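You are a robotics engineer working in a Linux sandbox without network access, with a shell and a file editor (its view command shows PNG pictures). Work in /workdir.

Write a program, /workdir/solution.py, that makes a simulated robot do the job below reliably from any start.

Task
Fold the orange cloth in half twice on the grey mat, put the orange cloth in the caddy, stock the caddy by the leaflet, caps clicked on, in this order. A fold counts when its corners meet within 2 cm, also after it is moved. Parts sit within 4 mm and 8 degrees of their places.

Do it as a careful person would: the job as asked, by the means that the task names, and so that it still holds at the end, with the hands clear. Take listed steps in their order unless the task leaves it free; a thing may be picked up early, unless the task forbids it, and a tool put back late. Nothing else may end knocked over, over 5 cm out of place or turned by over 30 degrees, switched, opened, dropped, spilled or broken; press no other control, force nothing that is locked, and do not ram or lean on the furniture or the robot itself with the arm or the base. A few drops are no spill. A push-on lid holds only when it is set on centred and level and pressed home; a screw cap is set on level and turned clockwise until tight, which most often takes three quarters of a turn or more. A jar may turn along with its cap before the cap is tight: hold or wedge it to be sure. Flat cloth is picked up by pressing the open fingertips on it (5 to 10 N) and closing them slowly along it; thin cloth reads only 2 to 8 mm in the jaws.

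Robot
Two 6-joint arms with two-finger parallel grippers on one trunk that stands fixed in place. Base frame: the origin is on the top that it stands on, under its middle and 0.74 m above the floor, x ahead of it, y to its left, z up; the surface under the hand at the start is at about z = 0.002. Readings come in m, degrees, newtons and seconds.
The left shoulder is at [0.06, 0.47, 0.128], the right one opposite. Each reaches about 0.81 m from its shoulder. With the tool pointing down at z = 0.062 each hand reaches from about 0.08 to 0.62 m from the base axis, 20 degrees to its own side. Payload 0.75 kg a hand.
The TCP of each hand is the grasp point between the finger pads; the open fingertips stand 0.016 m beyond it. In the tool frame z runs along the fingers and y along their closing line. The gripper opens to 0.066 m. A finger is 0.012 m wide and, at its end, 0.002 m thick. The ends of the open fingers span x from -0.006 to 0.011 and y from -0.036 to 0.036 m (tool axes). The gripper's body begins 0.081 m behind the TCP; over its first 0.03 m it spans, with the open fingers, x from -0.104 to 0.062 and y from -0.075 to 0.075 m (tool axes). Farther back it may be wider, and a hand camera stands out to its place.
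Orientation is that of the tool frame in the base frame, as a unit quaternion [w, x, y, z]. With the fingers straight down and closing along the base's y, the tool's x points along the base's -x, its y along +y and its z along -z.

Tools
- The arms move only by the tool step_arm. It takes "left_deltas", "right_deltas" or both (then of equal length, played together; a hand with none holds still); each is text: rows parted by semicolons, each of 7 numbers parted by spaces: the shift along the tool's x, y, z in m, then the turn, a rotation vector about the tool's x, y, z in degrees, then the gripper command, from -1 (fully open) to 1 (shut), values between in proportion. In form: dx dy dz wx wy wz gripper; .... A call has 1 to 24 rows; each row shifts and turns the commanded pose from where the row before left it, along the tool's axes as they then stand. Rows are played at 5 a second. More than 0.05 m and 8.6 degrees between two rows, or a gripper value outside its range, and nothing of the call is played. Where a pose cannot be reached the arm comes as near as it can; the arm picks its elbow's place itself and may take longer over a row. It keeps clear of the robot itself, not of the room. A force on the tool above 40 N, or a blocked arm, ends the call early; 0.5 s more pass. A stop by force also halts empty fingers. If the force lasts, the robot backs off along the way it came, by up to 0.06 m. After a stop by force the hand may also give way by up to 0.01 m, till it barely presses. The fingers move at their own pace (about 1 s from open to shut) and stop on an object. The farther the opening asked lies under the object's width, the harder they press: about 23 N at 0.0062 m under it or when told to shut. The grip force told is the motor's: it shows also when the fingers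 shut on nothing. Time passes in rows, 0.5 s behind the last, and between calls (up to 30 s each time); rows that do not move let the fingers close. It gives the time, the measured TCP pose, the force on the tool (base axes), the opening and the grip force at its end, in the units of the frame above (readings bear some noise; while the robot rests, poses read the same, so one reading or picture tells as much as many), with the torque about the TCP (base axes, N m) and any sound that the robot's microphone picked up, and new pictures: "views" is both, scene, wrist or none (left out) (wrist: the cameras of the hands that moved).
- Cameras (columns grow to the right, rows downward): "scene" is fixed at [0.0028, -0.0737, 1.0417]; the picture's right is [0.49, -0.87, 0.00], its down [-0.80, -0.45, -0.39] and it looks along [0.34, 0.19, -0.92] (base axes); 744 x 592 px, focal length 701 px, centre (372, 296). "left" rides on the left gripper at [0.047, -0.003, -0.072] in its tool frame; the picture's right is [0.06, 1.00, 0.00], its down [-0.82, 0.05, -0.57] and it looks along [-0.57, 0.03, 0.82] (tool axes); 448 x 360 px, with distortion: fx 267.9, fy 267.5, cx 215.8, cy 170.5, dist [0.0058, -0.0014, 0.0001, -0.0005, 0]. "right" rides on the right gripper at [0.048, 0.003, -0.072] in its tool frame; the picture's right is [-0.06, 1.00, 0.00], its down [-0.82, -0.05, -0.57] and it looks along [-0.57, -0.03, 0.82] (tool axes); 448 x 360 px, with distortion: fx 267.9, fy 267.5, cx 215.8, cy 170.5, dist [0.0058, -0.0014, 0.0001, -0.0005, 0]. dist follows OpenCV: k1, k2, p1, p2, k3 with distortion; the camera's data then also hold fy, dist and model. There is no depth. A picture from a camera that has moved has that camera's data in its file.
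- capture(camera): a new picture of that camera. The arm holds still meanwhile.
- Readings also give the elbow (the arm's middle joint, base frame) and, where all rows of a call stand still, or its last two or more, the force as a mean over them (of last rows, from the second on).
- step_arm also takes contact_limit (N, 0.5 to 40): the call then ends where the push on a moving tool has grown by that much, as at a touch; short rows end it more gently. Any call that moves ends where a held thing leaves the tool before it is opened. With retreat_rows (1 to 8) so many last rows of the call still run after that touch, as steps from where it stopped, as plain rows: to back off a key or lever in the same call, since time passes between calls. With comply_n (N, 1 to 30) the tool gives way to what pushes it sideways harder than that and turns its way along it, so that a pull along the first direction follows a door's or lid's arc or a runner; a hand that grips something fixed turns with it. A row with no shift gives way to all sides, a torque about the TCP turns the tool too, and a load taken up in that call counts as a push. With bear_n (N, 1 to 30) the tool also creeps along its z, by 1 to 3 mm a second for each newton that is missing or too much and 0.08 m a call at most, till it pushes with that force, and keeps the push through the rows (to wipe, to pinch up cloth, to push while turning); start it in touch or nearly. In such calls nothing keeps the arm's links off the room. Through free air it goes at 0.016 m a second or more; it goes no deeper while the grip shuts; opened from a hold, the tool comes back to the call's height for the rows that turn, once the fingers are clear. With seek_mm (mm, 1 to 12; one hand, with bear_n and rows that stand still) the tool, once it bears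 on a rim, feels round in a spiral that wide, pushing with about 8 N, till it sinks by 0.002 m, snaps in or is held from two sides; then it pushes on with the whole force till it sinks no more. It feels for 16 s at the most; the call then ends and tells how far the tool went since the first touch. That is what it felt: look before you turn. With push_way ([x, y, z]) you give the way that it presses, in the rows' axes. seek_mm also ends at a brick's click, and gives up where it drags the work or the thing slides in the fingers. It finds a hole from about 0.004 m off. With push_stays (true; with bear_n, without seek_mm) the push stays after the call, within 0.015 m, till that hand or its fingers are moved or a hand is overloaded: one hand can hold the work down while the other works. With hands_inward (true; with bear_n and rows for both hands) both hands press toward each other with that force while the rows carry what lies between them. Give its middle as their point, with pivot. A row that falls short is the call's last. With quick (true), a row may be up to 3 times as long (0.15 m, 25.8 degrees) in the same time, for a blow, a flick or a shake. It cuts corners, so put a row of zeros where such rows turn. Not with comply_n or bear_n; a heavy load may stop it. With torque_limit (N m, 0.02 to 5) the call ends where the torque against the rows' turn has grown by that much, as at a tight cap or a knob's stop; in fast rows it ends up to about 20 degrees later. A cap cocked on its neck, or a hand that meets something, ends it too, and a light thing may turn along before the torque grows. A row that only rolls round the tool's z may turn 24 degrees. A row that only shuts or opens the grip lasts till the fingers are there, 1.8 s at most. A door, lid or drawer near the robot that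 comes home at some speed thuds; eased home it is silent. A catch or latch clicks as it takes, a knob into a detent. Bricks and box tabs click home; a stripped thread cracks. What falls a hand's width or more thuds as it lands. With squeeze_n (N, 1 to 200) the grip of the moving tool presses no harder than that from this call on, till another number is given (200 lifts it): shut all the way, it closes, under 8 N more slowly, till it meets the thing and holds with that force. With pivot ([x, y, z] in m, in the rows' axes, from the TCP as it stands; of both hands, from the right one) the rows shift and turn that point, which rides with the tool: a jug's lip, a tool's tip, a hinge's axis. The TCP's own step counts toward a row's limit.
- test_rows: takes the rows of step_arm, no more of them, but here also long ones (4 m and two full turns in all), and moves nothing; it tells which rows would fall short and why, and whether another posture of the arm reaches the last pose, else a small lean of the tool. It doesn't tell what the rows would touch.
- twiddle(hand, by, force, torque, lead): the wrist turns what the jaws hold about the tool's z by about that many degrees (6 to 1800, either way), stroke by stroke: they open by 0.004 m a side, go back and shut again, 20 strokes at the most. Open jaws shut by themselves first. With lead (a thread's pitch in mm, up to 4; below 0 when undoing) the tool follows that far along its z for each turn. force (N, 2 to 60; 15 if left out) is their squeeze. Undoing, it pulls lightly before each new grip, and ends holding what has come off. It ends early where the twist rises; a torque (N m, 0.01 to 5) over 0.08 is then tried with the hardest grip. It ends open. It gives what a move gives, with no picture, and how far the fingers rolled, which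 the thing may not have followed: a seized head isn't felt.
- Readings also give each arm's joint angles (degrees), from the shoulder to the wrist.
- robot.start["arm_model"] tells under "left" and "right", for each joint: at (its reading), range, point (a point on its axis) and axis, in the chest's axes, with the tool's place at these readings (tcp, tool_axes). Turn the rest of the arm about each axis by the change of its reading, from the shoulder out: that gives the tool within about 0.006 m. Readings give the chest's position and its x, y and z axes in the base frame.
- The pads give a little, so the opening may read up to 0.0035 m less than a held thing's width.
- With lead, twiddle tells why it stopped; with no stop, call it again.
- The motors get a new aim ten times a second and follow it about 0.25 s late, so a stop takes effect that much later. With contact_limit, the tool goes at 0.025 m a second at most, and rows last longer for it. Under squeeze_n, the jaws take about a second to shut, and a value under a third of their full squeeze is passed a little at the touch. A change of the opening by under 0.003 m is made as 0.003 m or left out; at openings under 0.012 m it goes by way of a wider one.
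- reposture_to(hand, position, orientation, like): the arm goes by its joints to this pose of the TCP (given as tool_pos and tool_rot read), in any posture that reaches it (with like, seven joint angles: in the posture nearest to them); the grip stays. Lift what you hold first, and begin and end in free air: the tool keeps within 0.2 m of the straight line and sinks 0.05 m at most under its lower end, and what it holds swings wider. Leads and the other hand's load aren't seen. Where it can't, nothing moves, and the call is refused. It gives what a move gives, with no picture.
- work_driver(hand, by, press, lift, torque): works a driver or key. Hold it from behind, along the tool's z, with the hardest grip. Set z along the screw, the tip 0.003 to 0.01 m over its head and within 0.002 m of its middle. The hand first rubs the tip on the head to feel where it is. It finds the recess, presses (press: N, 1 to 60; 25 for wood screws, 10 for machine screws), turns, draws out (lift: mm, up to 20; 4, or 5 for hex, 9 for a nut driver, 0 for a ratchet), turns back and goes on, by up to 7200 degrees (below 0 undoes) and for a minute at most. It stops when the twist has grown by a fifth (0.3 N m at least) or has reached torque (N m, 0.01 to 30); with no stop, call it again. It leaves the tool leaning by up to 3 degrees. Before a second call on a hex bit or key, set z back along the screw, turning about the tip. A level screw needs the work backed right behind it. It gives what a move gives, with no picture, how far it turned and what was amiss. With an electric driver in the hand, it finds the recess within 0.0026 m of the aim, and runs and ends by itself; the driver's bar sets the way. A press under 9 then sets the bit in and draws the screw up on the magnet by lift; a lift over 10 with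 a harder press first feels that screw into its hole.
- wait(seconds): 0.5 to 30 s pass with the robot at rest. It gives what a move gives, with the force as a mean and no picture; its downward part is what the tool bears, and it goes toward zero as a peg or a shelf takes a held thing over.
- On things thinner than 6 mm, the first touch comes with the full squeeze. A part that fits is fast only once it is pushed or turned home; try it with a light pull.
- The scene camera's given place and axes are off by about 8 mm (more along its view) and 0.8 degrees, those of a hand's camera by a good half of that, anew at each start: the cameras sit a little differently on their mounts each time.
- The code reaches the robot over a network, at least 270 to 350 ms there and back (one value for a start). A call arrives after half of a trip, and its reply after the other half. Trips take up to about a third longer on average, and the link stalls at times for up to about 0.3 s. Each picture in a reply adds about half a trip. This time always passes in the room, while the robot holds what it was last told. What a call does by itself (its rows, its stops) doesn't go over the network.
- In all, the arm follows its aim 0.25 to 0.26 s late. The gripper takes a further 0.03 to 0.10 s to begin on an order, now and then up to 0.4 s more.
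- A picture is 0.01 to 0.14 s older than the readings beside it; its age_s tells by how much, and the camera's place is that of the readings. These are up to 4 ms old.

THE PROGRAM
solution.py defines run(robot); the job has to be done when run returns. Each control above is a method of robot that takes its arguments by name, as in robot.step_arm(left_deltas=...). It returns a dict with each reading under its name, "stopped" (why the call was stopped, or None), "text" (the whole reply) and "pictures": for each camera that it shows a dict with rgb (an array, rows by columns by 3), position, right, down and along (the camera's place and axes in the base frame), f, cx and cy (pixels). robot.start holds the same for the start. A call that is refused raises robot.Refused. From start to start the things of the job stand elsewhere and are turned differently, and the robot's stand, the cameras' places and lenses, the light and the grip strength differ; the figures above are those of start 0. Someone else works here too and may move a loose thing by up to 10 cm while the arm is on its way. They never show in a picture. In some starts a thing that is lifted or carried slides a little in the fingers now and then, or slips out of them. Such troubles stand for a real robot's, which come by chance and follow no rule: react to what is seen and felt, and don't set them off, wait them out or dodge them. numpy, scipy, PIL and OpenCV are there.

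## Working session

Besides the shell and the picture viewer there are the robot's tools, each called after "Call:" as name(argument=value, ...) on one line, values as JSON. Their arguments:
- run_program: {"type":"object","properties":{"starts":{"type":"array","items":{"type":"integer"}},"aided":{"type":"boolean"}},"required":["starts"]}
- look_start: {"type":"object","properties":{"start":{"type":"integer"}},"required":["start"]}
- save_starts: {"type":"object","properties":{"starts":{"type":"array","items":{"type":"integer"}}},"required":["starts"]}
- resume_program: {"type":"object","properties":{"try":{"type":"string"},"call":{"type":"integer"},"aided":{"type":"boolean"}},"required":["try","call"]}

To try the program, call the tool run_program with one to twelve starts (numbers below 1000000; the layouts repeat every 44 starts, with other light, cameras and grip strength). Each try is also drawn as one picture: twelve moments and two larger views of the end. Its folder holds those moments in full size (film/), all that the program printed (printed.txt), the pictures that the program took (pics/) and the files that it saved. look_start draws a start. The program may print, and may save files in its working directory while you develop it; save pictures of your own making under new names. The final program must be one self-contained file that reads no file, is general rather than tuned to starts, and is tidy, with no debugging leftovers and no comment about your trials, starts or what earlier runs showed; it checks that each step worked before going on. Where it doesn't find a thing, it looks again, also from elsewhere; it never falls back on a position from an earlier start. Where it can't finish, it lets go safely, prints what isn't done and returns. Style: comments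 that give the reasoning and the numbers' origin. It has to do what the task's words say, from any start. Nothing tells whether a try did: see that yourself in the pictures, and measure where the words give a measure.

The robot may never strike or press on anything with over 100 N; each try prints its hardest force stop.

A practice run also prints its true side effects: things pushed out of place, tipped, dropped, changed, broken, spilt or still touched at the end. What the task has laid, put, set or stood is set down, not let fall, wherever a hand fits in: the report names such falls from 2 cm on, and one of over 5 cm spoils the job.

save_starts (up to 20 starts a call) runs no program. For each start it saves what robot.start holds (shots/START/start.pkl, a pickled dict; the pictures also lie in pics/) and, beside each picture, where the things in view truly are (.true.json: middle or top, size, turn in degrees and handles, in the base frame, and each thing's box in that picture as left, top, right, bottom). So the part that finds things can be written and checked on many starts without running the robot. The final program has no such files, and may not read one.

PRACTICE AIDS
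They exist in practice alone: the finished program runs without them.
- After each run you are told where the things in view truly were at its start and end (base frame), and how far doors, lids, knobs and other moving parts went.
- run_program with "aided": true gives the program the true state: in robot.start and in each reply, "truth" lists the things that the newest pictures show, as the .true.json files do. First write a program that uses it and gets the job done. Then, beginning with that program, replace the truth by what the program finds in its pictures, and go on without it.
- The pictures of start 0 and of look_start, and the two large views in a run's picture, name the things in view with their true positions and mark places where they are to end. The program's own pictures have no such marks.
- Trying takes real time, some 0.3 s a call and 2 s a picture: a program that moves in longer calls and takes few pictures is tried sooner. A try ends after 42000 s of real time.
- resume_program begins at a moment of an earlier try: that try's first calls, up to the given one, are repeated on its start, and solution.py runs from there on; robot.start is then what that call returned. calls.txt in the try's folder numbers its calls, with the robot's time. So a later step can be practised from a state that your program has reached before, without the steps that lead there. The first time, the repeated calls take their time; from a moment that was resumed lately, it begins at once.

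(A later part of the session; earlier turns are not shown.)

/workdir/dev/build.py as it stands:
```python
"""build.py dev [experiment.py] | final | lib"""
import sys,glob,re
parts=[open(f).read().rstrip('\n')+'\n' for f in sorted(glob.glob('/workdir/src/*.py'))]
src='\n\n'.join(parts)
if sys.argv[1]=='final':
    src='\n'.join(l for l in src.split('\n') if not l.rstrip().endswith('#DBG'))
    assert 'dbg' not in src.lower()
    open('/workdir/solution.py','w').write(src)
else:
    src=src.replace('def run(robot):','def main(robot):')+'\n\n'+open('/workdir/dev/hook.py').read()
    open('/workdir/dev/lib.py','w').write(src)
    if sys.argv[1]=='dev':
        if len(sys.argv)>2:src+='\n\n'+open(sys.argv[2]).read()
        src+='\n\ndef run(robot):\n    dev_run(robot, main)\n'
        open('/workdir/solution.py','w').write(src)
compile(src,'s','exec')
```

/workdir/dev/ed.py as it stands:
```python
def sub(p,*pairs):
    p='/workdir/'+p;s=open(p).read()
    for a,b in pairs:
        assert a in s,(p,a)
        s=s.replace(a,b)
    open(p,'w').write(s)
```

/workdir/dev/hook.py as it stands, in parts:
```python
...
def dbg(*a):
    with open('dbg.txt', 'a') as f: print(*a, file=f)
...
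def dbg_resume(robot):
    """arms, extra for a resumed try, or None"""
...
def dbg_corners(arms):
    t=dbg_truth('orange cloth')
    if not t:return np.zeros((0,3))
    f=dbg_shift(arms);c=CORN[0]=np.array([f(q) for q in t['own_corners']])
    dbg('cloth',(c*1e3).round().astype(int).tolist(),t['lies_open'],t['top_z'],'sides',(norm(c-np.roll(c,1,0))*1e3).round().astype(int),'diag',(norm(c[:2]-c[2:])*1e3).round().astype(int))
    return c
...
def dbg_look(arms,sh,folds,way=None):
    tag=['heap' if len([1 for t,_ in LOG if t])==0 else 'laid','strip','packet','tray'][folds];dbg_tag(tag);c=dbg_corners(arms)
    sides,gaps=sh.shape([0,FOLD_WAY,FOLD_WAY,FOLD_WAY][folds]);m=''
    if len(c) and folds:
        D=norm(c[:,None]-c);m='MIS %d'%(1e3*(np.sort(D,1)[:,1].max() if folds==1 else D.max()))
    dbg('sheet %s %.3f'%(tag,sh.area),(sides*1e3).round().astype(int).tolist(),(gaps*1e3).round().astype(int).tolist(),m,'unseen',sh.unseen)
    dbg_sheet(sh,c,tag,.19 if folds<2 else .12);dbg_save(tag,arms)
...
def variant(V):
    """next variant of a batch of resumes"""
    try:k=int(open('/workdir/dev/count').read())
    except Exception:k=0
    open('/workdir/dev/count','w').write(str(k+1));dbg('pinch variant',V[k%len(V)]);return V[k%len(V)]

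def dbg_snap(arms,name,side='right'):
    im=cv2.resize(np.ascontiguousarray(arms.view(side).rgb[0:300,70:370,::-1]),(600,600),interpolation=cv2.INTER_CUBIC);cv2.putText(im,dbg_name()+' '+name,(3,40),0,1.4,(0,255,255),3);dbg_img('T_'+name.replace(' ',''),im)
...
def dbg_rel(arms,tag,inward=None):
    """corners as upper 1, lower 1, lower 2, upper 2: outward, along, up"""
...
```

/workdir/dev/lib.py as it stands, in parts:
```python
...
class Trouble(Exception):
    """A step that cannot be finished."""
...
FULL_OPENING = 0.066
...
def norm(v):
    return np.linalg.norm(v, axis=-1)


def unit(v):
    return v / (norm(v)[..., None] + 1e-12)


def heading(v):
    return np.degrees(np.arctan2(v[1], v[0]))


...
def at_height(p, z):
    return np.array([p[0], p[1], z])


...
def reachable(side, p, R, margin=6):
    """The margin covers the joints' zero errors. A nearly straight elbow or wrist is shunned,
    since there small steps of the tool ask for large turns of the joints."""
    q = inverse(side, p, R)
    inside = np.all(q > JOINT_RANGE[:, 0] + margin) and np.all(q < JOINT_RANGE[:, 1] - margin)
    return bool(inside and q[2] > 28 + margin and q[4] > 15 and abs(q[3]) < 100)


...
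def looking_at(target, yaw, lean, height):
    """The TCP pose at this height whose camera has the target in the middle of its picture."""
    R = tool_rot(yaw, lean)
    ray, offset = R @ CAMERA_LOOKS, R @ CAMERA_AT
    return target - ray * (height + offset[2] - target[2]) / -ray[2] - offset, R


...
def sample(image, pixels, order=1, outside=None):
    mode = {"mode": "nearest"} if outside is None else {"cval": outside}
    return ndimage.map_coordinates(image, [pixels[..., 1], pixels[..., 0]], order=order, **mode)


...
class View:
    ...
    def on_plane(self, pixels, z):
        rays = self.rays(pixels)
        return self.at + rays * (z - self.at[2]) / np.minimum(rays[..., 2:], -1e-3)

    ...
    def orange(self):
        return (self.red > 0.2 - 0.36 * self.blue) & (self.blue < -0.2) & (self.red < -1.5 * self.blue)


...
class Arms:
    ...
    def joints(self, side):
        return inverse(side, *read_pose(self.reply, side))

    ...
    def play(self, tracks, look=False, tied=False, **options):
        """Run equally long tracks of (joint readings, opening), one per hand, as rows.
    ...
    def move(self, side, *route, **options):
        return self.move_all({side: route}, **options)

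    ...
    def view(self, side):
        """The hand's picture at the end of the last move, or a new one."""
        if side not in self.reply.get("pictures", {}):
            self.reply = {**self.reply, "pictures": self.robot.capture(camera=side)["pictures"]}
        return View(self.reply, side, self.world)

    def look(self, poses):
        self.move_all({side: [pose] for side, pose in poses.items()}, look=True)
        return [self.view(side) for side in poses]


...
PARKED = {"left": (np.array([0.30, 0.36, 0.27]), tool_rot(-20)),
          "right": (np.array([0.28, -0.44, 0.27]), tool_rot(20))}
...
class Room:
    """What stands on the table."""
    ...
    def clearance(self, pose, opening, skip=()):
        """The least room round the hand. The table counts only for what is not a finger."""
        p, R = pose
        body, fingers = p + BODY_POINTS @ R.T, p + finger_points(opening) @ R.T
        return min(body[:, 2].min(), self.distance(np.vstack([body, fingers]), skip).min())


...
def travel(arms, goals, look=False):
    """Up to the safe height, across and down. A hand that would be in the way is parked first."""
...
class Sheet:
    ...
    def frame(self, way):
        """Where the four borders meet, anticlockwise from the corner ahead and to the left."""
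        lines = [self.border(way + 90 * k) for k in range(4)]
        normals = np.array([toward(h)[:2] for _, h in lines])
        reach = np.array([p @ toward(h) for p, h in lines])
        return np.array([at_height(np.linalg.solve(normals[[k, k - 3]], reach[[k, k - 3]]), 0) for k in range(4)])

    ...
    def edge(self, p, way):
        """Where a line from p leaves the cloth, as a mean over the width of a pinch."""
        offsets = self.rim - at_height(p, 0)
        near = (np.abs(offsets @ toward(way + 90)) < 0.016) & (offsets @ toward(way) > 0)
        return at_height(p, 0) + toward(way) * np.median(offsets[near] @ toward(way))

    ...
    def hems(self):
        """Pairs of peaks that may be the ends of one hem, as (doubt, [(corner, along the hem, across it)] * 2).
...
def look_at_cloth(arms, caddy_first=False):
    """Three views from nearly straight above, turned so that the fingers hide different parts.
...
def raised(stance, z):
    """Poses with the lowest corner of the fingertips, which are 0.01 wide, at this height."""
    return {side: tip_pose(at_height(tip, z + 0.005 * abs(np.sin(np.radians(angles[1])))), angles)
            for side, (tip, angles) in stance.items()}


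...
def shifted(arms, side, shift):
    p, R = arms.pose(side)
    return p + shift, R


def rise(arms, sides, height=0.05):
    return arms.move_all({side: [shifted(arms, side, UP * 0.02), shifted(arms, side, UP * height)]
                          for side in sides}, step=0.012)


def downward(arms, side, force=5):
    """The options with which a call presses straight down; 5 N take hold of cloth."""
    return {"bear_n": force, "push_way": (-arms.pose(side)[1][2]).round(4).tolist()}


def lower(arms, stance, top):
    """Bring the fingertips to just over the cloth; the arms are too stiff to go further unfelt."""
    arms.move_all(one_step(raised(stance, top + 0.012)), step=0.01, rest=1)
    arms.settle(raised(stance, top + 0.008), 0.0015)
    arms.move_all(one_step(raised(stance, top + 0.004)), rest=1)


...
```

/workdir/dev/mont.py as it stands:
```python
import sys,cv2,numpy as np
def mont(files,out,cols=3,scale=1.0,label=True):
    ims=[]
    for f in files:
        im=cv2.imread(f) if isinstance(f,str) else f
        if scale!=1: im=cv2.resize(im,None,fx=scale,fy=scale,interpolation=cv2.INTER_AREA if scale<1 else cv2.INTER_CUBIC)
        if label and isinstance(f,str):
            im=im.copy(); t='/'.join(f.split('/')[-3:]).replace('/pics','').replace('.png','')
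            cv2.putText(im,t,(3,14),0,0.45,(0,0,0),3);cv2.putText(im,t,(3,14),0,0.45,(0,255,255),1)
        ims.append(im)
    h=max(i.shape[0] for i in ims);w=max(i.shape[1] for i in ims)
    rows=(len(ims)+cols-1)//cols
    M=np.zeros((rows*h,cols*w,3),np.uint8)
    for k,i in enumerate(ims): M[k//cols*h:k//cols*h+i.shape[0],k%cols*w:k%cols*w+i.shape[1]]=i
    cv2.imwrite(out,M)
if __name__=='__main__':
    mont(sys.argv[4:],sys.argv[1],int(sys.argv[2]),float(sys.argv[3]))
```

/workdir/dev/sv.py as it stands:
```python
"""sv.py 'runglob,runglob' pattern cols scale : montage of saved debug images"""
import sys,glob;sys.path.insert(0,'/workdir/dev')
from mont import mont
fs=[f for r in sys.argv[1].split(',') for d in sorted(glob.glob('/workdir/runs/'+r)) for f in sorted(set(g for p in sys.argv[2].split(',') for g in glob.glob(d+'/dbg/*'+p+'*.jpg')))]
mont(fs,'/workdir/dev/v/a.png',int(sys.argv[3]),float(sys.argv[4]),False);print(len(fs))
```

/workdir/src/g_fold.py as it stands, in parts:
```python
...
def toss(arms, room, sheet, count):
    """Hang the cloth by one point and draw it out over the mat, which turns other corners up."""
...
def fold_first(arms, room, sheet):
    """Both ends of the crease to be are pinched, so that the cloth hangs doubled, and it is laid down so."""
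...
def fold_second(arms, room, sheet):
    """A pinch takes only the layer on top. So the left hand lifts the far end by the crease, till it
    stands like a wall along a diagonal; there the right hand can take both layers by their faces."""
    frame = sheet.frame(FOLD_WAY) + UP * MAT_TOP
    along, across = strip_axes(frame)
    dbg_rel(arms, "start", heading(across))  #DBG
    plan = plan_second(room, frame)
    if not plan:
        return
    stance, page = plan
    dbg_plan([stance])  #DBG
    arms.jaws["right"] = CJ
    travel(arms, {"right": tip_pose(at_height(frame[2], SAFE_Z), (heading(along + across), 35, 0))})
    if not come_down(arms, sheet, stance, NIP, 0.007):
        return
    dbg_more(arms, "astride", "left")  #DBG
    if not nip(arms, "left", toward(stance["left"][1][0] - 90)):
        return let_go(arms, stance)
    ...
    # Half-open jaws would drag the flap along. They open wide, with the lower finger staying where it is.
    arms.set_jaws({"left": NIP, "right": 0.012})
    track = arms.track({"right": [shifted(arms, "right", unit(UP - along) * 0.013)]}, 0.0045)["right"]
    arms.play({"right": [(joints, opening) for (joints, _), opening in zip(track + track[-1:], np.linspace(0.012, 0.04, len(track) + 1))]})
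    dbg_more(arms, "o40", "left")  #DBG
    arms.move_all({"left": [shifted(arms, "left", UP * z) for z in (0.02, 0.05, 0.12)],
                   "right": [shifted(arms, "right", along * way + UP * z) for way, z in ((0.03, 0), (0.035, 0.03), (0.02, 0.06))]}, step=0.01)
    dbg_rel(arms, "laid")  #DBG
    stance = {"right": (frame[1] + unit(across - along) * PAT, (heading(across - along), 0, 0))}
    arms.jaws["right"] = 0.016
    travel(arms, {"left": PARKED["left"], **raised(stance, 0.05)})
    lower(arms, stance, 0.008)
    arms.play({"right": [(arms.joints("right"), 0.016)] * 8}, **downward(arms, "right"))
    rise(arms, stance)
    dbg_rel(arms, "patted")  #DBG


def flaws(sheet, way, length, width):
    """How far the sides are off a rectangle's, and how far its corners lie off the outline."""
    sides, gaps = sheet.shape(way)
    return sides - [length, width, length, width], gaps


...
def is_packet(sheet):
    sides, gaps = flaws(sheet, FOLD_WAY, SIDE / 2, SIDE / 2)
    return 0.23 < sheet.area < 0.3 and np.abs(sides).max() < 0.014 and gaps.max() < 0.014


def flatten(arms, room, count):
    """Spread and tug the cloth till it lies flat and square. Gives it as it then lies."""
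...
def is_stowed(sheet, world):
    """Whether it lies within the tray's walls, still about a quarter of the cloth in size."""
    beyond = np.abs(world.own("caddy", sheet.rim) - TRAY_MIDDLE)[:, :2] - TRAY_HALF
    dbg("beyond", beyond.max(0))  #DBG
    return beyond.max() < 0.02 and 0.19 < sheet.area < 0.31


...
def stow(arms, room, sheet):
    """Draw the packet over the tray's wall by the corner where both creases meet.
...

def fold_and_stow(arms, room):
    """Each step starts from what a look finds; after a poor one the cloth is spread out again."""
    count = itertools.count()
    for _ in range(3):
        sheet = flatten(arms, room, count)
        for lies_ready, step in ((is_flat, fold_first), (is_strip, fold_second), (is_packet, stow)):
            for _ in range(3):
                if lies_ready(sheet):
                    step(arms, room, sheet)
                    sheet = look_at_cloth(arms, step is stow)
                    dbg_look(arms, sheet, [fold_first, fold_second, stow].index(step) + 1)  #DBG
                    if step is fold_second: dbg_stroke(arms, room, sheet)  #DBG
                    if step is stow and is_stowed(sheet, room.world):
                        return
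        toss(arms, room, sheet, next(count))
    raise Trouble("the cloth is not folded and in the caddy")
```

```bash
cd /workdir && grep -n -A12 "^def looking_at" src/*.py | cut -d- -f3- | head -16; grep -n -A8 "^def tool_rot" src/a_kin.py | cut -d- -f2-; cat dev/t10.py | head -40; cat src/h_stock.py
```

```text
src/a_kin.py:167:def looking_at(target, yaw, lean, height):
    """The TCP pose at this height whose camera has the target in the middle of its picture."""
    R = tool_rot(yaw, lean)
    ray, offset = R @ CAMERA_LOOKS, R @ CAMERA_AT
    return target - ray * (height + offset[2] - target[2]) / -ray[2] - offset, R
85:def tool_rot(yaw, lean=0.0, bank=0.0):
    """Fingers down with the camera looking along yaw; lean swings the tips forward along yaw.

    The closing line stays level, so that both fingertips meet a flat top together, unless bank
    swings the tips to the left.
    """
    return rot_z(yaw) @ rot([bank, 0, 0]) @ rot_y(-lean) @ FINGERS_DOWN


"""fold plans on the known layouts"""
import sys,json,os,time;sys.path.insert(0,'/workdir/dev')
from fake import *
import lib
OUT=[]
lib.dbg=lambda *a:OUT.append(a)
Sheet.shift_in=lambda *a:np.zeros(3);Sheet.still_in=lambda *a:True;Arms.view=lambda *a:None;lib.dbg_snap=lib.dbg_rel=lambda *a:None;lib.take=lambda *a,**k:False
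def rect(c,way,l,w):
    g=Map(c-.36,c+.36,.001);P=g.points(0)-c;m=(np.abs(P@toward(way))<l/2)&(np.abs(P@toward(way+90))<w/2);return Sheet(g,m,m*1.,m|True)
sh,w,r=sheet_at('065_start3','laid')
def layout(s):
    T={}
    for f in glob.glob(f'/workdir/shots/{s}/**/*.true.json',recursive=True):
        d=json.load(open(f)); d=d if isinstance(d,list) else d.get('things',d)
        for t in d:T[t['name']]=t
    my={1:-.045}.get(s) or T.get('grey mat',{'top':[0,-.145]})['top'][1];c=T.get('teal cleaning caddy',{'centre':[.415,my+.345],'yaw':-90})
    if s==1:c={'centre':[.42,.26],'yaw':180}
    w.put('mat',.375,my,0);w.put('caddy',*c['centre'][:2],c['yaw']);room=Room(w);room.feet={n:at_height(T[t]['centre'],0) for n,t in SH.items()};return room
if __name__=='__main__':
  for s in eval(sys.argv[1]):
    room=layout(s);OUT.clear();t=time.time()
    try:fold_first(Arms(Fake(r),w),room,rect(work_place(w)+[.015,0,0],-4,.279,.279))
    except Trouble as e:print(s,e,[o[1:] for o in OUT][:60:4]);continue
    th=[o for o in OUT if o[0]=='theta'];P=[o for o in OUT if o[0]=='plan'][-1][1]
    print(s,'%.0fs'%(time.time()-t),len(th),*OUT[-1][1:],*th[-1][1:],'| L',*[p['l'][3:] for p in P[2:]],'R',P[-1]['r'][3:])
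# ---------------------------------------------------------------------------------------------
# Stocking the caddy
# ---------------------------------------------------------------------------------------------

HAND = "left"       # the parts and the caddy stand on its side
# The leaflet's steps after the cloth: (part, socket, what it goes on, its foot's height on that).
LEAFLET = (("bottle", 0, None, 0), ("blue cap", 0, "bottle", 0.072), ("blower", 1, None, 0),
           ("tube", 2, None, 0), ("black cap", 2, "tube", 0.068),
           ("pot", 3, None, 0), ("lid", 3, "pot", 0.036))
PADS = np.array([0.0, 0.0, 0.009])    # where the pads meet a part, in the tool frame


class Slipped(Exception):
    """What the hand held has left it."""


def left_view(arms, room, load=None):
    """The hand's picture, with a note of where parts cover it."""
    view = arms.view(HAND)
    view.covered = covers(view, room, room.feet)
    if load:
        view.covered |= load.part.cover(view, load.pose(view.tool))
    view.covered = grow(view.covered, 3)
    return view


def left_views(arms, room, poses, load=None):
    views = []
    for pose in poses:
        travel(arms, {HAND: pose}, look=True)
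        views.append(left_view(arms, room, load))
    return views


def note_parts(room, views, names):
    """Find these parts anew, the striking ones first."""
    for name in names:
        room.feet.pop(name, None)
    for name in (name for name in PARTS if name in names):
        foot = find_part(room, name, views)
        if foot is not None:
            room.feet[name] = foot


def find_loose(arms, room, views):
    """Find all loose parts in these views; for what stays missing, look from other sides."""
    loose = [name for name in PARTS if name not in room.stocked]
    note_parts(room, views, loose)
    missing = [name for name in loose if name not in room.feet]
    if missing:
        note_parts(room, views + left_views(arms, room, ELSEWHERE), missing)
    dbg("found", {n: (f[:2] * 1e3).round().astype(int).tolist() for n, f in room.feet.items()})  #DBG


def look_round(arms, room):
    arms.jaws[HAND] = FULL_OPENING
    find_loose(arms, room, seek_caddy(arms, room))


def seek_caddy(arms, room, load=None):
    views = []
    for poses in ([pair[HAND] for pair in SURVEY], ELSEWHERE):
        views += left_views(arms, room, poses, load)
        if caddy_in_place(room.world, views) or find_caddy(room.world, views, ("mat",)):
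            return views
    raise Trouble("the caddy was not found")


def best_yaw(room, tip, opening, skip):
    """The turn of the upright hand that leaves it most room, as far as that matters."""
    outward = heading(tip - SHOULDER[HAND])

    def cost(turn):
        poses = [tip_pose(at_height(tip, z), (outward + turn, 0, 0)) for z in (tip[2], SAFE_Z)]
        return (abs(turn) / 20 + 3000 * max(0, 0.02 - room.clearance(poses[0], opening, skip))
                + max(strain(HAND, pose) for pose in poses))
    return outward + min(range(-150, 151, 10), key=cost)


class Load:
    """A part in the fingers. own is its pose in the tool frame, with x toward the camera."""

    def __init__(self, arms, name, foot):
        self.arms, self.name, self.part, self.origin = arms, name, PARTS[name], foot
        p, R = arms.pose(HAND)
        self.own = R.T @ (foot - p) * [1, 0, 1], np.diag([1.0, -1.0, -1.0])
        self.grasped = self.own[0][0]

    def held(self):
        # The pads give by up to 0.0035 and the rubber bulb by some more.
        return self.arms.opening(HAND) > 2 * self.part.radius - 0.009

    def check(self):
        if not self.held():
            raise Slipped

    def pose(self, tool):
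        return tool[0] + tool[1] @ self.own[0], tool[1] @ self.own[1]

    def height_over(self, place):
        return self.pose(self.arms.pose(HAND))[0][2] - place[2]

    def mend(self, tool, foot):
        """Take up where the foot was seen. The grasp explains 2 mm; for more it has swung on the pads."""
        own = (foot - tool[0]) @ tool[1]
        swing = own[0] - np.clip(own[0], self.grasped - 0.002, self.grasped + 0.002)
        self.own = own, rot_y(np.degrees(swing / (own - PADS)[2])) @ np.diag([1.0, -1.0, -1.0])

    def tool_for(self, foot, yaw):
        """The tool pose that has the part upright with its foot here."""
        R = tool_rot(yaw)
        R = rot(np.degrees(np.cross(R @ self.own[1][:, 2], UP))) @ R
        return foot - R @ self.own[0], R


def descend(arms, pose, heights):
    """Down to the pose by stages. Each mends the last one's miss without turning a joint back."""
    return all(arms.move(HAND, (pose[0] + UP * h, pose[1]), step=0.012, rest=1) for h in heights)


def confirm(room, name, view):
    """The foot of a part as this view has it, if it stands about where it is expected, or None."""
    part, free, expected = PARTS[name], [unhidden(view, room, name)], room.parts()[name]
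    pose = part.fit([view], upright(expected), STANDING, free)
    dbg("see", name, ((pose[0] - expected) * 1e3).round(1), np.round(part.likeness([view], pose, free)[0], 2)); dbg_part(view, [(name, pose)], "over " + name)  #DBG
    return at_height(pose[0], expected[2]) if part.likeness([view], pose, free)[0] > 0.4 else None


def pick_up(arms, room, name):
    """Take hold of a standing part from above. Gives its Load, or None if it has to be sought."""
    part = PARTS[name]
    opening = min(2 * part.radius + 0.018, FULL_OPENING)

    def over(height, back=0.0):
        return tip_pose(room.feet[name] - toward(yaw) * back + UP * height, (yaw, 0, 0))

    # Things get moved, so it and the tall parts round it are looked at before the hand goes down.
    yaw = best_yaw(room, room.feet[name] + UP * part.grip, opening, (name,))
    arms.jaws[HAND] = FULL_OPENING
    view, = left_views(arms, room, [over(0.18, 0.04)])
    for other in ("blower", "tube", "pot", "bottle"):
        found = find_part(room, other, [view]) if other in room.feet else None
        if found is not None and norm(found - room.feet[other]) > 0.015:
            return None
    found = confirm(room, name, view)
    if found is None:
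        return None
    room.feet[name], arms.jaws[HAND] = found, opening
    if not arms.move(HAND, over(0.15), over(part.height + 0.012), look=True):
        return None
    found = confirm(room, name, arms.view(HAND))
    if found is None:
        return None
    room.feet[name] = found
    if not descend(arms, over(part.grip), (0.008, 0)):
        return None
    arms.set_jaws({HAND: 0}, look=True, squeeze_n=part.squeeze)
    load = Load(arms, name, found)
    dbg("grip", name, arms.opening(HAND), arms.reply["left_grasp_force"], (load.own[0] * 1e3).round(1)); dbg_held(arms, load)  #DBG
    if not load.held():
        arms.set_jaws({HAND: opening})
        return None
    del room.feet[name]
    return load


def arc_middle(view, centre, radius, image):
    """The middle of a level circle, from the falling edge along its side toward the camera, or None."""
    outward = np.array([toward(heading(view.at - centre) + a) for a in range(-64, 65, 8)])
    for span in (7, 4, 3):
        points = centre + radius * outward
        i, found, _ = view.find_edges(points, np.cross(UP, outward), outward, image, span, 0.25)
        if len(i) < 11:
            return None
        beyond = norm(view.on_plane(found, centre[2]) - centre) - radius
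        fit = least_squares(lambda shift: outward[i, :2] @ shift - beyond, [0, 0], loss="cauchy", f_scale=3e-4)
        centre = centre + [*fit.x, 0]
    return centre


def take_aim(arms, room, load, own, rim, skip):
    """Bring a part over its place. Gives that place as the arm has to aim at it and the hand's yaw."""
    world, part = room.world, load.part
    for _ in range(3):
        yaw = best_yaw(room, world.point("caddy", own) + UP * (part.grip + 0.008), 2 * part.radius + 0.01, skip)
        p, R = load.tool_for(world.point("caddy", own), yaw)
        view, = left_views(arms, room, [(at_height(p, SAFE_Z), R)], load)
        load.check()
        if caddy_in_place(world, [view]):
            break
        seek_caddy(arms, room, load)
    else:
        raise Trouble("the caddy does not stay in its place")
    p, R = load.tool_for(world.point("caddy", own), yaw)
    arms.move(HAND, (at_height(p, SAFE_Z), R), (p + UP * (rim + 0.018), R), look=True)
    load.check()
    view = left_view(arms, room, load)
    caddy_in_place(world, [view], CLOSE)
    return view.for_arm(world.point("caddy", own)), yaw


def feel_about(arms, load, aim, yaw, count, pitch):
    """Tool poses for so many tries round the aim, each with the part lifted clear over it first.

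    The play of a fit is finer than the arm's aim. The tries follow a sunflower's spiral.
    """
    for k in range(count):
        p, R = load.tool_for(aim + pitch * np.sqrt(k) * toward(137.5 * k), yaw)
        height = load.height_over(aim)
        if k:
            arms.push(HAND, shifted(arms, HAND, UP * 0.005), rows=2)
        arms.move(HAND, (p + UP * (height + (0.003 if k else -0.002)), R), rest=1)
        load.check()
        yield p, R


def sink(arms, load, aim, pose, heights):
    """Lower a part by stages for as long as it follows, so that it meets a rim with a few N only."""
    for height in heights:
        way = load.height_over(aim) - height
        if way > 0.002:
            arms.push(HAND, (pose[0] + UP * height, pose[1]), rows=2 + int(way / 0.006))
            dbg_at(arms, load, aim)  #DBG
        if load.height_over(aim) > height + 0.0025:
            return False
    return True


def set_in(arms, room, load, socket, aim, yaw, pitch):
    """One try at lowering a part into its socket, which leaves it half a mm of play all round."""
    # Held a little away from the camera, the foot leaves a dark gap to the socket's rim that shows where both are.
    for back in (0.002, 0.005):
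        p, R = load.tool_for(aim + toward(yaw) * back, yaw)
        arms.move(HAND, (p + UP * (SOCKET_DEPTH + 0.012), R), (p + UP * (SOCKET_DEPTH + 0.006), R), step=0.006, look=True)
        load.check()
        view = arms.view(HAND)
        mouth, foot = room.world.point("caddy", SOCKETS[socket]), load.pose(view.tool)[0]
        level = np.exp(view.light)
        level /= np.median(level[view.teal()])
        seen = arc_middle(view, mouth, SOCKET_RADII[socket], -level), arc_middle(view, foot, load.part.profile[0, 1], level)
        dbg("gap", [None if a is None else ((a - b) @ R * 1e3)[:2].round(1).tolist() for a, b in zip(seen, (mouth, foot))]); dbg_held(arms, load, SOCKETS[socket])  #DBG
        if all(middle is not None for middle in seen):
            aim = view.for_arm(seen[0] - UP * SOCKET_DEPTH)
            load.mend(view.tool, seen[1])
            break
    for p, R in feel_about(arms, load, aim, yaw, 5, pitch):
        if sink(arms, load, aim, (p, R), SOCKET_DEPTH - np.array([0.003, 0.007])):
            arms.push(HAND, (p, R), 3)
            dbg_at(arms, load, aim, 3)  #DBG
            # A part that has slid down between the fingers meets the floor that much sooner.
            if load.height_over(aim) < 0.008:
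                return True
    return False


def press_on(arms, load, aim, yaw, rim, pitch):
    """One try at pressing a cap home, which is heard as a snap."""
    descend(arms, load.tool_for(aim, yaw), (rim + 0.009, rim + 0.003))
    snaps = arms.snaps
    for k, (p, R) in enumerate(feel_about(arms, load, aim, yaw, 10, pitch)):
        # Half a mm off, a cap stops on the neck's bead, 4 to 9 mm high; much force there would twist it.
        # One that has slid in the fingers only seems to stop there, so a fair push is tried now and then.
        if sink(arms, load, aim, (p, R), (max(rim - 0.005, 0.004), 0.004, 0)) or k % 3 == 2:
            for force in (8, 13, 18, 23, 28, 33):
                short = load.height_over(aim)
                if arms.snaps > snaps or (short > 0.003 and force > 18):
                    break
                arms.push(HAND, (p + UP * short, R), force, 2)
                dbg_at(arms, load, aim, force)  #DBG
        if arms.snaps > snaps:
            return True
    return False


def put_in(arms, room, load, socket, under, seat):
    """Set a part in its socket or press a cap on. Says whether it got home."""
    part = load.part
    own = SOCKETS[socket] + UP * (seat - SOCKET_DEPTH)
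    rim = PARTS[under].height - seat if under else SOCKET_DEPTH
    for pitch in (0.0007, 0.001):
        aim, yaw = take_aim(arms, room, load, own, rim, (under,))
        if under:
            home = press_on(arms, load, aim, yaw, rim, pitch)
        else:
            home = set_in(arms, room, load, socket, aim, yaw, pitch)
        arms.push(HAND, arms.pose(HAND), rows=2)
        if home:
            arms.set_jaws({HAND: 2 * part.radius + 0.01}, rows=2)
            room.stocked[load.name] = own
        arms.move(HAND, shifted(arms, HAND, UP * (part.height - part.grip + 0.02)), step=0.012)
        if home:
            return True
    return False


def put_back(arms, room, load):
    """Stand a part where it came from. A new grasp mends whatever it did in the fingers."""
    part = load.part
    opening = min(2 * part.radius + 0.018, FULL_OPENING)
    p, R = load.tool_for(load.origin, best_yaw(room, load.origin + UP * part.grip, opening, ()))
    travel(arms, {HAND: (p + UP * 0.015, R)})
    sink(arms, load, load.origin, (p, R), (0.008, 0.003, -0.002))
    arms.set_jaws({HAND: opening}, rows=4)
    room.feet[load.name] = load.origin
    arms.move(HAND, shifted(arms, HAND, UP * (part.height - part.grip + 0.02)), step=0.012)


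def stock(arms, room, name, place):
    dbg_tag(name); dbg_save("pre" + name.replace(" ", ""), arms, feet=room.feet, stocked=room.stocked)  #DBG
    for attempt in range(5):
        if attempt or name not in room.feet:
            look_round(arms, room)
        load = name in room.feet and pick_up(arms, room, name)
        try:
            if load and put_in(arms, room, load, *place):
                dbg_result(arms, room, name)  #DBG
                return
            if load:
                put_back(arms, room, load)
        except Slipped:
            pass
        except Trouble:
            put_back(arms, room, load)
            raise
        dbg_lost(arms, name, load)  #DBG
    raise Trouble(f"the {name} is not in its place")
```

```bash
cd /workdir && cp src/g_fold.py dev/g_fold_128.py && python - <<'E'
import sys,re;sys.path.insert(0,'dev')
from ed import sub
p='src/g_fold.py'
s=open(p).read()
a=s.index('    stance = {"right": (frame[1] + unit(across - along) * PAT');b=s.index('def flaws(')
s=s[:a]+'''    square_up(arms, room, sheet.edge(frame[1] + across * 0.02 - along * 0.03, heading(along)) - across * 0.02, along, across)


def end_edges(view, corner, along, across):
    """How far the outline and the top layer lie back from the strip's near corner, beside the hems.

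    Seen aslant from that end, a layer's edge is a step from the shade under it to its lit top. The
    top layer's is the farthest, and lies about 0.012 high; the outline lies 0.005 high.
    """
    inward, back = np.arange(-0.02, 0.04, 0.001), np.arange(-0.022, 0.045, 0.0005)
    pixels = view.pixels(at_height(corner, 0.012) + inward[:, None, None] * across - back[:, None] * along)
    cloth = ndimage.binary_fill_holes(sample(view.orange(), pixels, 0, False) > 0)
    rows = np.argmax(cloth[:, back > 0.02].mean(1) > 0.9) + np.arange(5, 20)
    if rows[-1] >= len(inward):
        raise Trouble("the second fold has no corner")
    light, cloth, pixels = ndimage.gaussian_filter(sample(view.light, pixels), (1, 0.5))[rows], cloth[rows], pixels[rows]
    steps = (light[:, 3:] - light[:, :-3] > 0.18) & cloth[:, 3:]
    outline = np.median((corner - view.on_plane(pixels[np.arange(len(rows)), cloth.argmax(1)], 0.005)) @ along)
    return outline, max(outline, np.median(np.where(steps, back[:-3], -np.inf).max(1)))


def rub(arms, place, yaw, opening, force, shift):
    """Press the right hand's fingertips on the cloth and draw them along."""
    stance = {"right": (place, (yaw, 0, 0))}
    arms.jaws["right"] = opening
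    arms.move("right", raised(stance, 0.045)["right"])
    lower(arms, stance, 0.008)
    arms.play({"right": [(arms.joints("right"), opening)] * 7}, **downward(arms, "right", force))
    if norm(shift):
        track = arms.track({"right": [shifted(arms, "right", shift)]}, 0.003)["right"]
        arms.play({"right": track + track[-1:] * 2}, **downward(arms, "right", force))
    rise(arms, stance)


def square_up(arms, room, corner, along, across):
    """Pat the flap's corner down, and draw the flap on till its two layers lie evenly about those under it.

    Letting go scatters it by 0.006, and cloth can only be pulled; that is why it was laid short.
    """
    travel(arms, {"left": PARKED["left"]})
    rub(arms, corner + unit(across - along) * PAT, heading(across - along), 0.016, 5, 0 * along)
    dbg_rel(arms, "patted")  #DBG
    poses = (looking_at(corner + (across - along) * 0.009, heading(-along) + turn, 10, 0.045) for turn in (0, 15, 30, 45))
    pose = next((pose for pose in poses if reachable("right", *pose) and room.clearance(pose, FULL_OPENING) > 0.012), None)
    if not pose:
        raise Trouble("the second fold cannot be seen")
    for strokes_left in range(4, -1, -1):
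        arms.jaws["right"] = FULL_OPENING
        outline, top = end_edges(*arms.look({"right": pose}), corner, along, across)
        lack = (outline + top) / 2 - 0.003
        dbg("pinch edges %.1f %.1f" % (outline * 1e3, top * 1e3)); dbg_snap(arms, "edges")  #DBG
        if lack < 0.001 or not strokes_left:
            break
        # The soft arm's first 0.003 go into taking up the friction.
        rub(arms, corner + across * 0.026 - along * (top + 0.022), heading(across) - 45, 0, 2, along * (1.3 * lack + 0.003))
        dbg_rel(arms, "stroked")  #DBG
    if top - outline > 0.019:
        raise Trouble("the corners of the second fold do not meet")


'''+s[b:]
a=s.index('def fold_and_stow(')
s=s[:a]+'''def carry_out(arms, room, sheet, step, ready, done):
    """Take a step, again if it left the cloth as it was. Gives the cloth as it then lies."""
    for _ in range(3):
        step(arms, room, sheet)
        sheet = look_at_cloth(arms, step is stow)
        dbg_look(arms, sheet, [fold_first, fold_second, stow].index(step) + 1)  #DBG
        if done(sheet):
            return sheet
        if not ready(sheet):
            break
    raise Trouble("the cloth does not lie as it should")


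def fold_and_stow(arms, room):
    """Each step starts from what a look finds; after a poor one the cloth is spread out again."""
    count = itertools.count()
    for tries_left in range(4, -1, -1):
        sheet = flatten(arms, room, count)
        try:
            sheet = carry_out(arms, room, sheet, fold_first, is_flat, is_strip)
            sheet = carry_out(arms, room, sheet, fold_second, is_strip, is_packet)
            return carry_out(arms, room, sheet, stow, is_packet, lambda stowed: is_stowed(stowed, room.world))
        except Trouble as reason:
            dbg("## STOP", reason)  #DBG
            if not tries_left:
                raise
            toss(arms, room, look_at_cloth(arms), next(count))
'''
open(p,'w').write(s)
sub(p,('''    if not plan:
        return
    stance, page = plan''','''    if not plan:
        raise Trouble("the strip lies out of reach")
    stance, page = plan'''),
('''    return 0.23 < sheet.area < 0.3 and np.abs(sides).max() < 0.014 and gaps.max() < 0.014''',
'''    # A tangled flap draws the second crease in, and layers that lie askew leave a notch at the free corner.
    return 0.253 < sheet.area < 0.3 and np.abs(sides - 0.006).max() < 0.014 and gaps.max() < 0.014 and gaps[1] < 0.011'''),
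('GV=.033','GV=.034'),('WA=95','WA=85'))
E
sed -i '/^def dbg_corner_views/,$d' dev/hook.py; tail -3 dev/hook.py | cut -c1-100
cat > dev/x38.py <<'E'
def main(robot):
    globals().update(variant(VARS))
    arms,e=dbg_resume(robot);room=Room(arms.world)
    sh=look_at_cloth(arms);dbg_corners(arms)
    if sh.area>.8:fold_first(arms,room,sh);sh=look_at_cloth(arms);dbg_look(arms,sh,1)
    if sh.area>.4:fold_second(arms,room,sh);sh=look_at_cloth(arms);dbg_look(arms,sh,2)
    if sh.area<.4:stow(arms,room,sh);sh=look_at_cloth(arms,True);dbg_look(arms,sh,3)
VARS=[dict(WA=85)]
E
python dev/build.py dev dev/x38.py; echo 0 > dev/count
```

```text
    c=c[REL['k']] if REL else c;f=(c[:2].mean(0)-c[2:].mean(0))@rot_z(h)
    dbg('pinch h%d m%d f%d,%d'%(h,1e3*norm(c[:,None]-c).max(),f[0]*1e3,f[1]*1e3))
```

Call:
resume_program(try="128_start14", call=93, aided=true)

```text
start 14: the program ran to its end; ended at 514 s after 100 calls; force stops 0; side effects: none; picture: runs/131_start14/film.png
truly, at the start (base frame, m): orange cloth middle [0.43, -0.206, 0.019], its own corners [[0.321, -0.177, 0.003], [0.379, -0.245, 0.003], [0.508, -0.305, 0.003], [0.496, -0.087, 0.004]], 39% lying open; grey mat top [0.375, -0.145, 0.002], turned -90.0 degrees; caddy top [0.391, 0.095, 0.006], turned 175.0 degrees; white spray bottle middle [0.225, 0.374, 0.048], turned 158.0 degrees; red air blower middle [0.207, 0.256, 0.059], turned -168.0 degrees; yellow swab tube middle [0.145, 0.233, 0.039], turned -52.0 degrees; green putty pot middle [0.122, 0.07, 0.022], turned -161.0 degrees; blue bottle cap middle [0.506, 0.376, 0.015], turned -136.0 degrees; black tube cap middle [0.437, 0.395, 0.009], turned -132.0 degrees; green pot lid middle [0.277, 0.302, 0.008], turned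 -104.0 degrees; teal cleaning caddy middle [0.394, 0.126, 0.018], turned 175.0 degrees; leaflet middle [0.644, 0.285, 0.133], turned -90.0 degrees
truly, at the end (base frame, m): orange cloth middle [0.391, 0.109, 0.011], its own corners [[0.328, 0.039, 0.014], [0.331, 0.055, 0.021], [0.336, 0.051, 0.034], [0.331, 0.038, 0.008]], 25% lying open; grey mat top [0.375, -0.145, 0.002], turned -90.0 degrees; caddy top [0.391, 0.095, 0.006], turned 175.0 degrees; white spray bottle middle [0.225, 0.374, 0.048], turned 158.0 degrees; red air blower middle [0.207, 0.256, 0.059], turned -168.0 degrees; yellow swab tube middle [0.145, 0.233, 0.039], turned -52.0 degrees; green putty pot middle [0.122, 0.07, 0.022], turned -161.0 degrees; blue bottle cap middle [0.506, 0.376, 0.015], turned -136.0 degrees; black tube cap middle [0.437, 0.395, 0.009], turned -132.0 degrees; green pot lid middle [0.277, 0.302, 0.008], turned -104.0 degrees; teal cleaning caddy middle [0.394, 0.126, 0.018], turned 175.0 degrees; red data lead middle [0.233, -0.453, 0.002]; yellow data lead middle [0.33, -0.453, 0.002]; red data plug middle [0.257, -0.545, 0.004], turned 90.0 degrees; yellow data plug middle [0.306, -0.545, 0.004], turned 90.0 degrees; red data plug middle [0.209, -0.545, 0.004], turned 90.0 degrees
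```

Call:
resume_program(try="128_start6", call=106, aided=true)

```text
start 6: the program ran to its end; ended at 518 s after 74 calls; force stops 0; side effects: none; picture: runs/132_start6/film.png
truly, at the start (base frame, m): orange cloth middle [0.42, -0.181, 0.022], its own corners [[0.317, -0.161, 0.005], [0.371, -0.217, 0.003], [0.516, -0.263, 0.003], [0.473, -0.078, 0.012]], 29% lying open; grey mat top [0.375, -0.145, 0.002], turned -90.0 degrees; caddy top [0.446, 0.2, 0.004], turned -90.0 degrees; white spray bottle middle [0.336, 0.458, 0.048], turned -20.0 degrees; red air blower middle [0.099, 0.003, 0.059], turned 16.0 degrees; yellow swab tube middle [0.244, 0.17, 0.039], turned -6.0 degrees; green putty pot middle [0.26, 0.397, 0.022], turned -80.0 degrees; blue bottle cap middle [0.395, 0.348, 0.015], turned -147.0 degrees; black tube cap middle [0.32, 0.375, 0.009], turned 156.0 degrees; green pot lid middle [0.157, 0.254, 0.008], turned 107.0 degrees; teal cleaning caddy middle [0.415, 0.2, 0.017], turned -90.0 degrees; leaflet middle [0.644, 0.285, 0.133], turned -90.0 degrees
truly, at the end (base frame, m): orange cloth middle [0.451, 0.22, 0.009], its own corners [[0.396, 0.148, 0.005], [0.398, 0.147, 0.021], [0.388, 0.147, 0.011], [0.398, 0.148, 0.01]], 26% lying open; grey mat top [0.375, -0.145, 0.002], turned -90.0 degrees; caddy top [0.446, 0.2, 0.004], turned -90.0 degrees; white spray bottle middle [0.336, 0.458, 0.048], turned -20.0 degrees; red air blower middle [0.099, 0.003, 0.059], turned 16.0 degrees; yellow swab tube middle [0.244, 0.17, 0.039], turned -6.0 degrees; green putty pot middle [0.26, 0.397, 0.022], turned -80.0 degrees; blue bottle cap middle [0.395, 0.348, 0.015], turned -147.0 degrees; black tube cap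 middle [0.32, 0.375, 0.009], turned 156.0 degrees; green pot lid middle [0.157, 0.254, 0.008], turned 107.0 degrees; leaflet middle [0.644, 0.285, 0.133], turned -90.0 degrees; teal cleaning caddy middle [0.415, 0.2, 0.017], turned -90.0 degrees; yellow data lead middle [0.33, -0.453, 0.002]; red data lead middle [0.233, -0.453, 0.002]; yellow data plug middle [0.306, -0.545, 0.004], turned 90.0 degrees; red data plug middle [0.257, -0.545, 0.004], turned 90.0 degrees
```

```bash
cd /workdir && grep -h "^rel\|^pinch\|^sheet\|Error\|Trouble" runs/131*/dbg.txt runs/132*/dbg.txt | cut -c1-150; python dev/sv.py '131*,132*' T_down,T_edges,S_packet,S_tray 7 .35
```

```text
pinch variant {'WA': 85}
rel start [[4, 131, 3], [-1, 138, 4], [1, -138, 3], [4, -142, 12]]
rel down [[-8, 126, 24], [-11, 131, 27], [0, -137, 3], [3, -140, 12]]
pinch 0.0019 0.0024
rel shut [[10, 117, 35], [6, 116, 25], [0, -137, 3], [3, -140, 12]]
rel low [[-9, -121, 32], [-6, -116, 27], [1, -137, 3], [3, -139, 12]]
pinch [0.0019, 0.0024] 0.0172
rel laid [[-7, -116, 41], [-7, -115, 39], [0, -138, 3], [3, -139, 12]]
rel patted [[-7, -116, 36], [-6, -115, 31], [1, -139, 3], [3, -140, 7]]
pinch edges 4.4 4.4
rel stroked [[-8, -128, 12], [-5, -124, 29], [1, -139, 3], [3, -140, 8]]
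pinch edges 4.4 4.4
rel stroked [[-6, -128, 13], [-1, -124, 25], [2, -139, 3], [3, -140, 8]]
pinch edges 4.9 4.9
rel stroked [[-4, -129, 13], [0, -128, 26], [2, -139, 3], [3, -140, 8]]
pinch edges 5.0 5.0
rel stroked [[-4, -131, 12], [2, -130, 25], [2, -139, 3], [3, -140, 7]]
pinch edges 4.5 4.5
sheet packet 0.246 [139, 132, 148, 129] [0, 2, 6, 5] MIS 23 unseen 0
pinch 0.0041
sheet tray 0.240 [137, 129, 143, 133] [0, 4, 0, 9] MIS 29 unseen 0
pinch variant {'WA': 85}
rel start [[7, 141, 10], [-2, 138, 3], [2, -138, 8], [5, -135, 16]]
rel down [[13, 129, 22], [-3, 133, 19], [1, -137, 8], [3, -134, 16]]
pinch 0.0023 0.0023
rel shut [[16, 127, 21], [8, 122, 22], [1, -137, 8], [3, -134, 16]]
rel low [[6, -114, 25], [0, -110, 24], [0, -138, 8], [3, -134, 15]]
pinch [0.0023, 0.0023] 0.0171
rel laid [[8, -137, 12], [1, -119, 22], [1, -138, 4], [3, -136, 10]]
rel patted [[7, -141, 9], [4, -121, 15], [1, -138, 3], [3, -136, 7]]
pinch edges 1.8 25.0
rel stroked [[4, -148, 8], [2, -136, 18], [1, -139, 3], [3, -137, 7]]
pinch edges -5.2 11.0
sheet packet 0.272 [140, 146, 142, 144] [2, 1, 6, 1] MIS 15 unseen 0
pinch 0.0035
sheet tray 0.255 [139, 143, 138, 140] [5, 3, 1, 7] MIS 16 unseen 0
13
```

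View /workdir/dev/v/a.png

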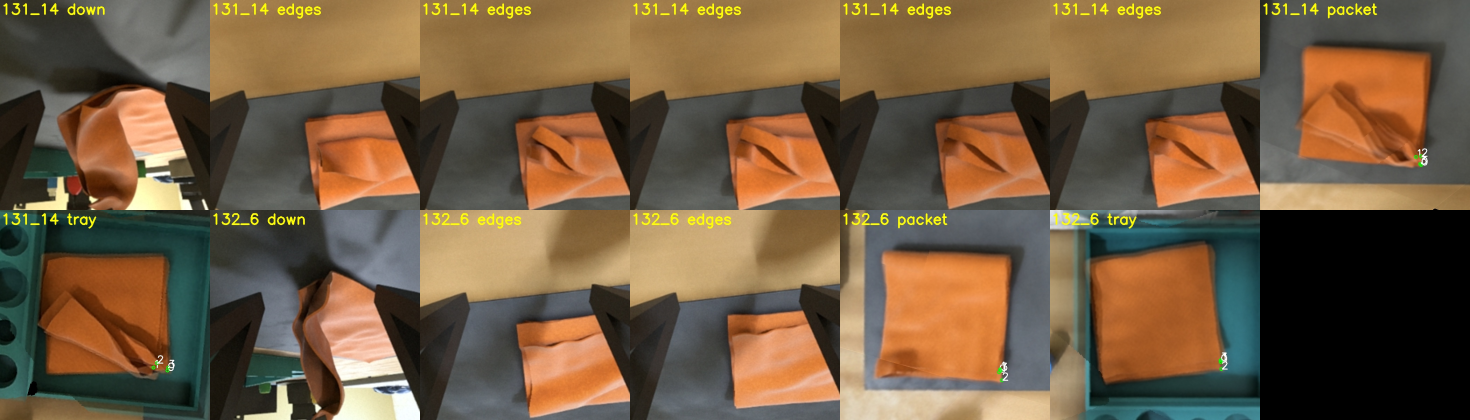

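```bash
cd /workdir && for s in 14 0 6 16 5 2; do echo -n "$s "; grep -h "^theta" runs/128_start$s/dbg.txt | tail -1; done; grep -A22 "^rel shut" runs/131*/dbg.txt | grep " l n\|^rel" | cut -c1-140; python dev/t10.py "[0,1,2,5,8,14]" | cut -c1-200
```

```text
14 theta [-14, 45, 0] 12/-33 5/-34 -2/-33 -6/-33 -7/-33 -6/-25 R 39/-2
0 theta [-5, 30, -10] 12/-34 5/-34 -2/-33 -6/-33 -15/-31 -14/-16 R 39/-4
6 theta [-3, 20, -10] 12/-33 5/-34 -2/-33 -6/-33 -6/-25 -6/-25 R 39/-2
16 theta [-4, 30, -10] 12/-33 5/-34 -2/-33 -6/-33 -7/-33 -6/-25 R 39/-4
5 theta [-4, 30, -10] 12/-34 5/-34 -2/-33 -6/-33 -7/-33 -7/-25 R 39/-3
2 theta [-4, 30, 0] 12/-34 5/-34 -2/-33 -6/-33 -7/-33 -7/-33 R 39/-2
rel shut [[10, 117, 35], [6, 116, 25], [0, -137, 3], [3, -140, 12]]
 25  353 l n24 [ 0.2935 -0.0772  0.0444] e [-1.   0.3 -3.8  0.   0.1  0.3] F [3.5, -7.0, -1.1] op 0.0019 20.3  
 26  354 l n4 [ 0.2809 -0.0774  0.0313] e [-0.9 -0.8  0.3 -0.3 -0.2  0.3] F [-2.0, 2.1, 0.8] op 0.0019 19.8  
 27  356 l n4 [ 0.2771 -0.0754  0.0201] e [ 0.5  0.6  0.1  0.2  0.3 -0. ] F [-2.5, 7.5, 0.4] op 0.0019 20.5  
rel low [[-9, -121, 32], [-6, -116, 27], [1, -137, 3], [3, -139, 12]]
 30  363 l n1 [ 0.2768 -0.0757  0.0196] e [-0.3 -0.3 -0.4  0.1 -0.1 -0.1] F [-1.8, 4.3, 1.8] op 0.0259 0.0  
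 32  368 l n14 [ 0.2757 -0.0763  0.1367] e [-1.  -0.5 -3.   0.1  0.2  0.2] F [0.5, -0.5, -4.0] op 0.0259 0.0  
rel laid [[-7, -116, 41], [-7, -115, 39], [0, -138, 3], [3, -139, 12]]
 34  374 l n18 [0.2983 0.3618 0.2532] e [ 0.4  1.2 -0.8 -0.6 -0.   0.3] F [4.6, -2.0, 0.8] op 0.0259 0.0  
rel patted [[-7, -116, 36], [-6, -115, 31], [1, -139, 3], [3, -140, 7]]
0 3s 2 84 [[216, 9], [493, -20]] [-6, 30, -15] 11/-34 4/-34 -3/-33 -7/-33 -16/-31 -15/-23 R 39/-3 | L [20, -45] [20, -45] [0, 0] [5, 0] R [-10, -15]
1 3s 2 84 [[216, 44], [493, 15]] [-6, 25, -15] 11/-34 4/-34 -3/-33 -7/-33 -8/-33 -8/-33 R 39/-3 | L [5, -45] [5, -45] [5, -45] [5, -30] R [-20, -15]
2 3s 2 84 [[216, 31], [493, 2]] [-6, 30, -10] 11/-34 4/-34 -3/-33 -7/-33 -8/-33 -8/-33 R 39/-3 | L [5, -45] [5, -45] [10, -15] [10, -15] R [-15, -15]
5 3s 2 84 [[216, 9], [493, -20]] [-6, 30, -15] 11/-34 4/-34 -3/-33 -7/-33 -8/-33 -7/-25 R 39/-3 | L [20, -45] [20, -45] [5, -15] [5, -15] R [-10, -15]
8 3s 2 84 [[216, 44], [493, 15]] [-6, 25, -15] 11/-34 4/-34 -3/-33 -7/-33 -8/-33 -8/-33 R 39/-3 | L [5, -45] [5, -45] [5, -45] [5, -45] R [-20, -15]
14 3s 3 84 [[216, -42], [493, -71]] [-6, 30, -15] 11/-34 4/-34 -3/-33 -7/-33 -8/-33 -7/-25 R 39/-3 | L [35, -45] [30, -45] [10, -15] [10, -15] R [-10, 0]
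```

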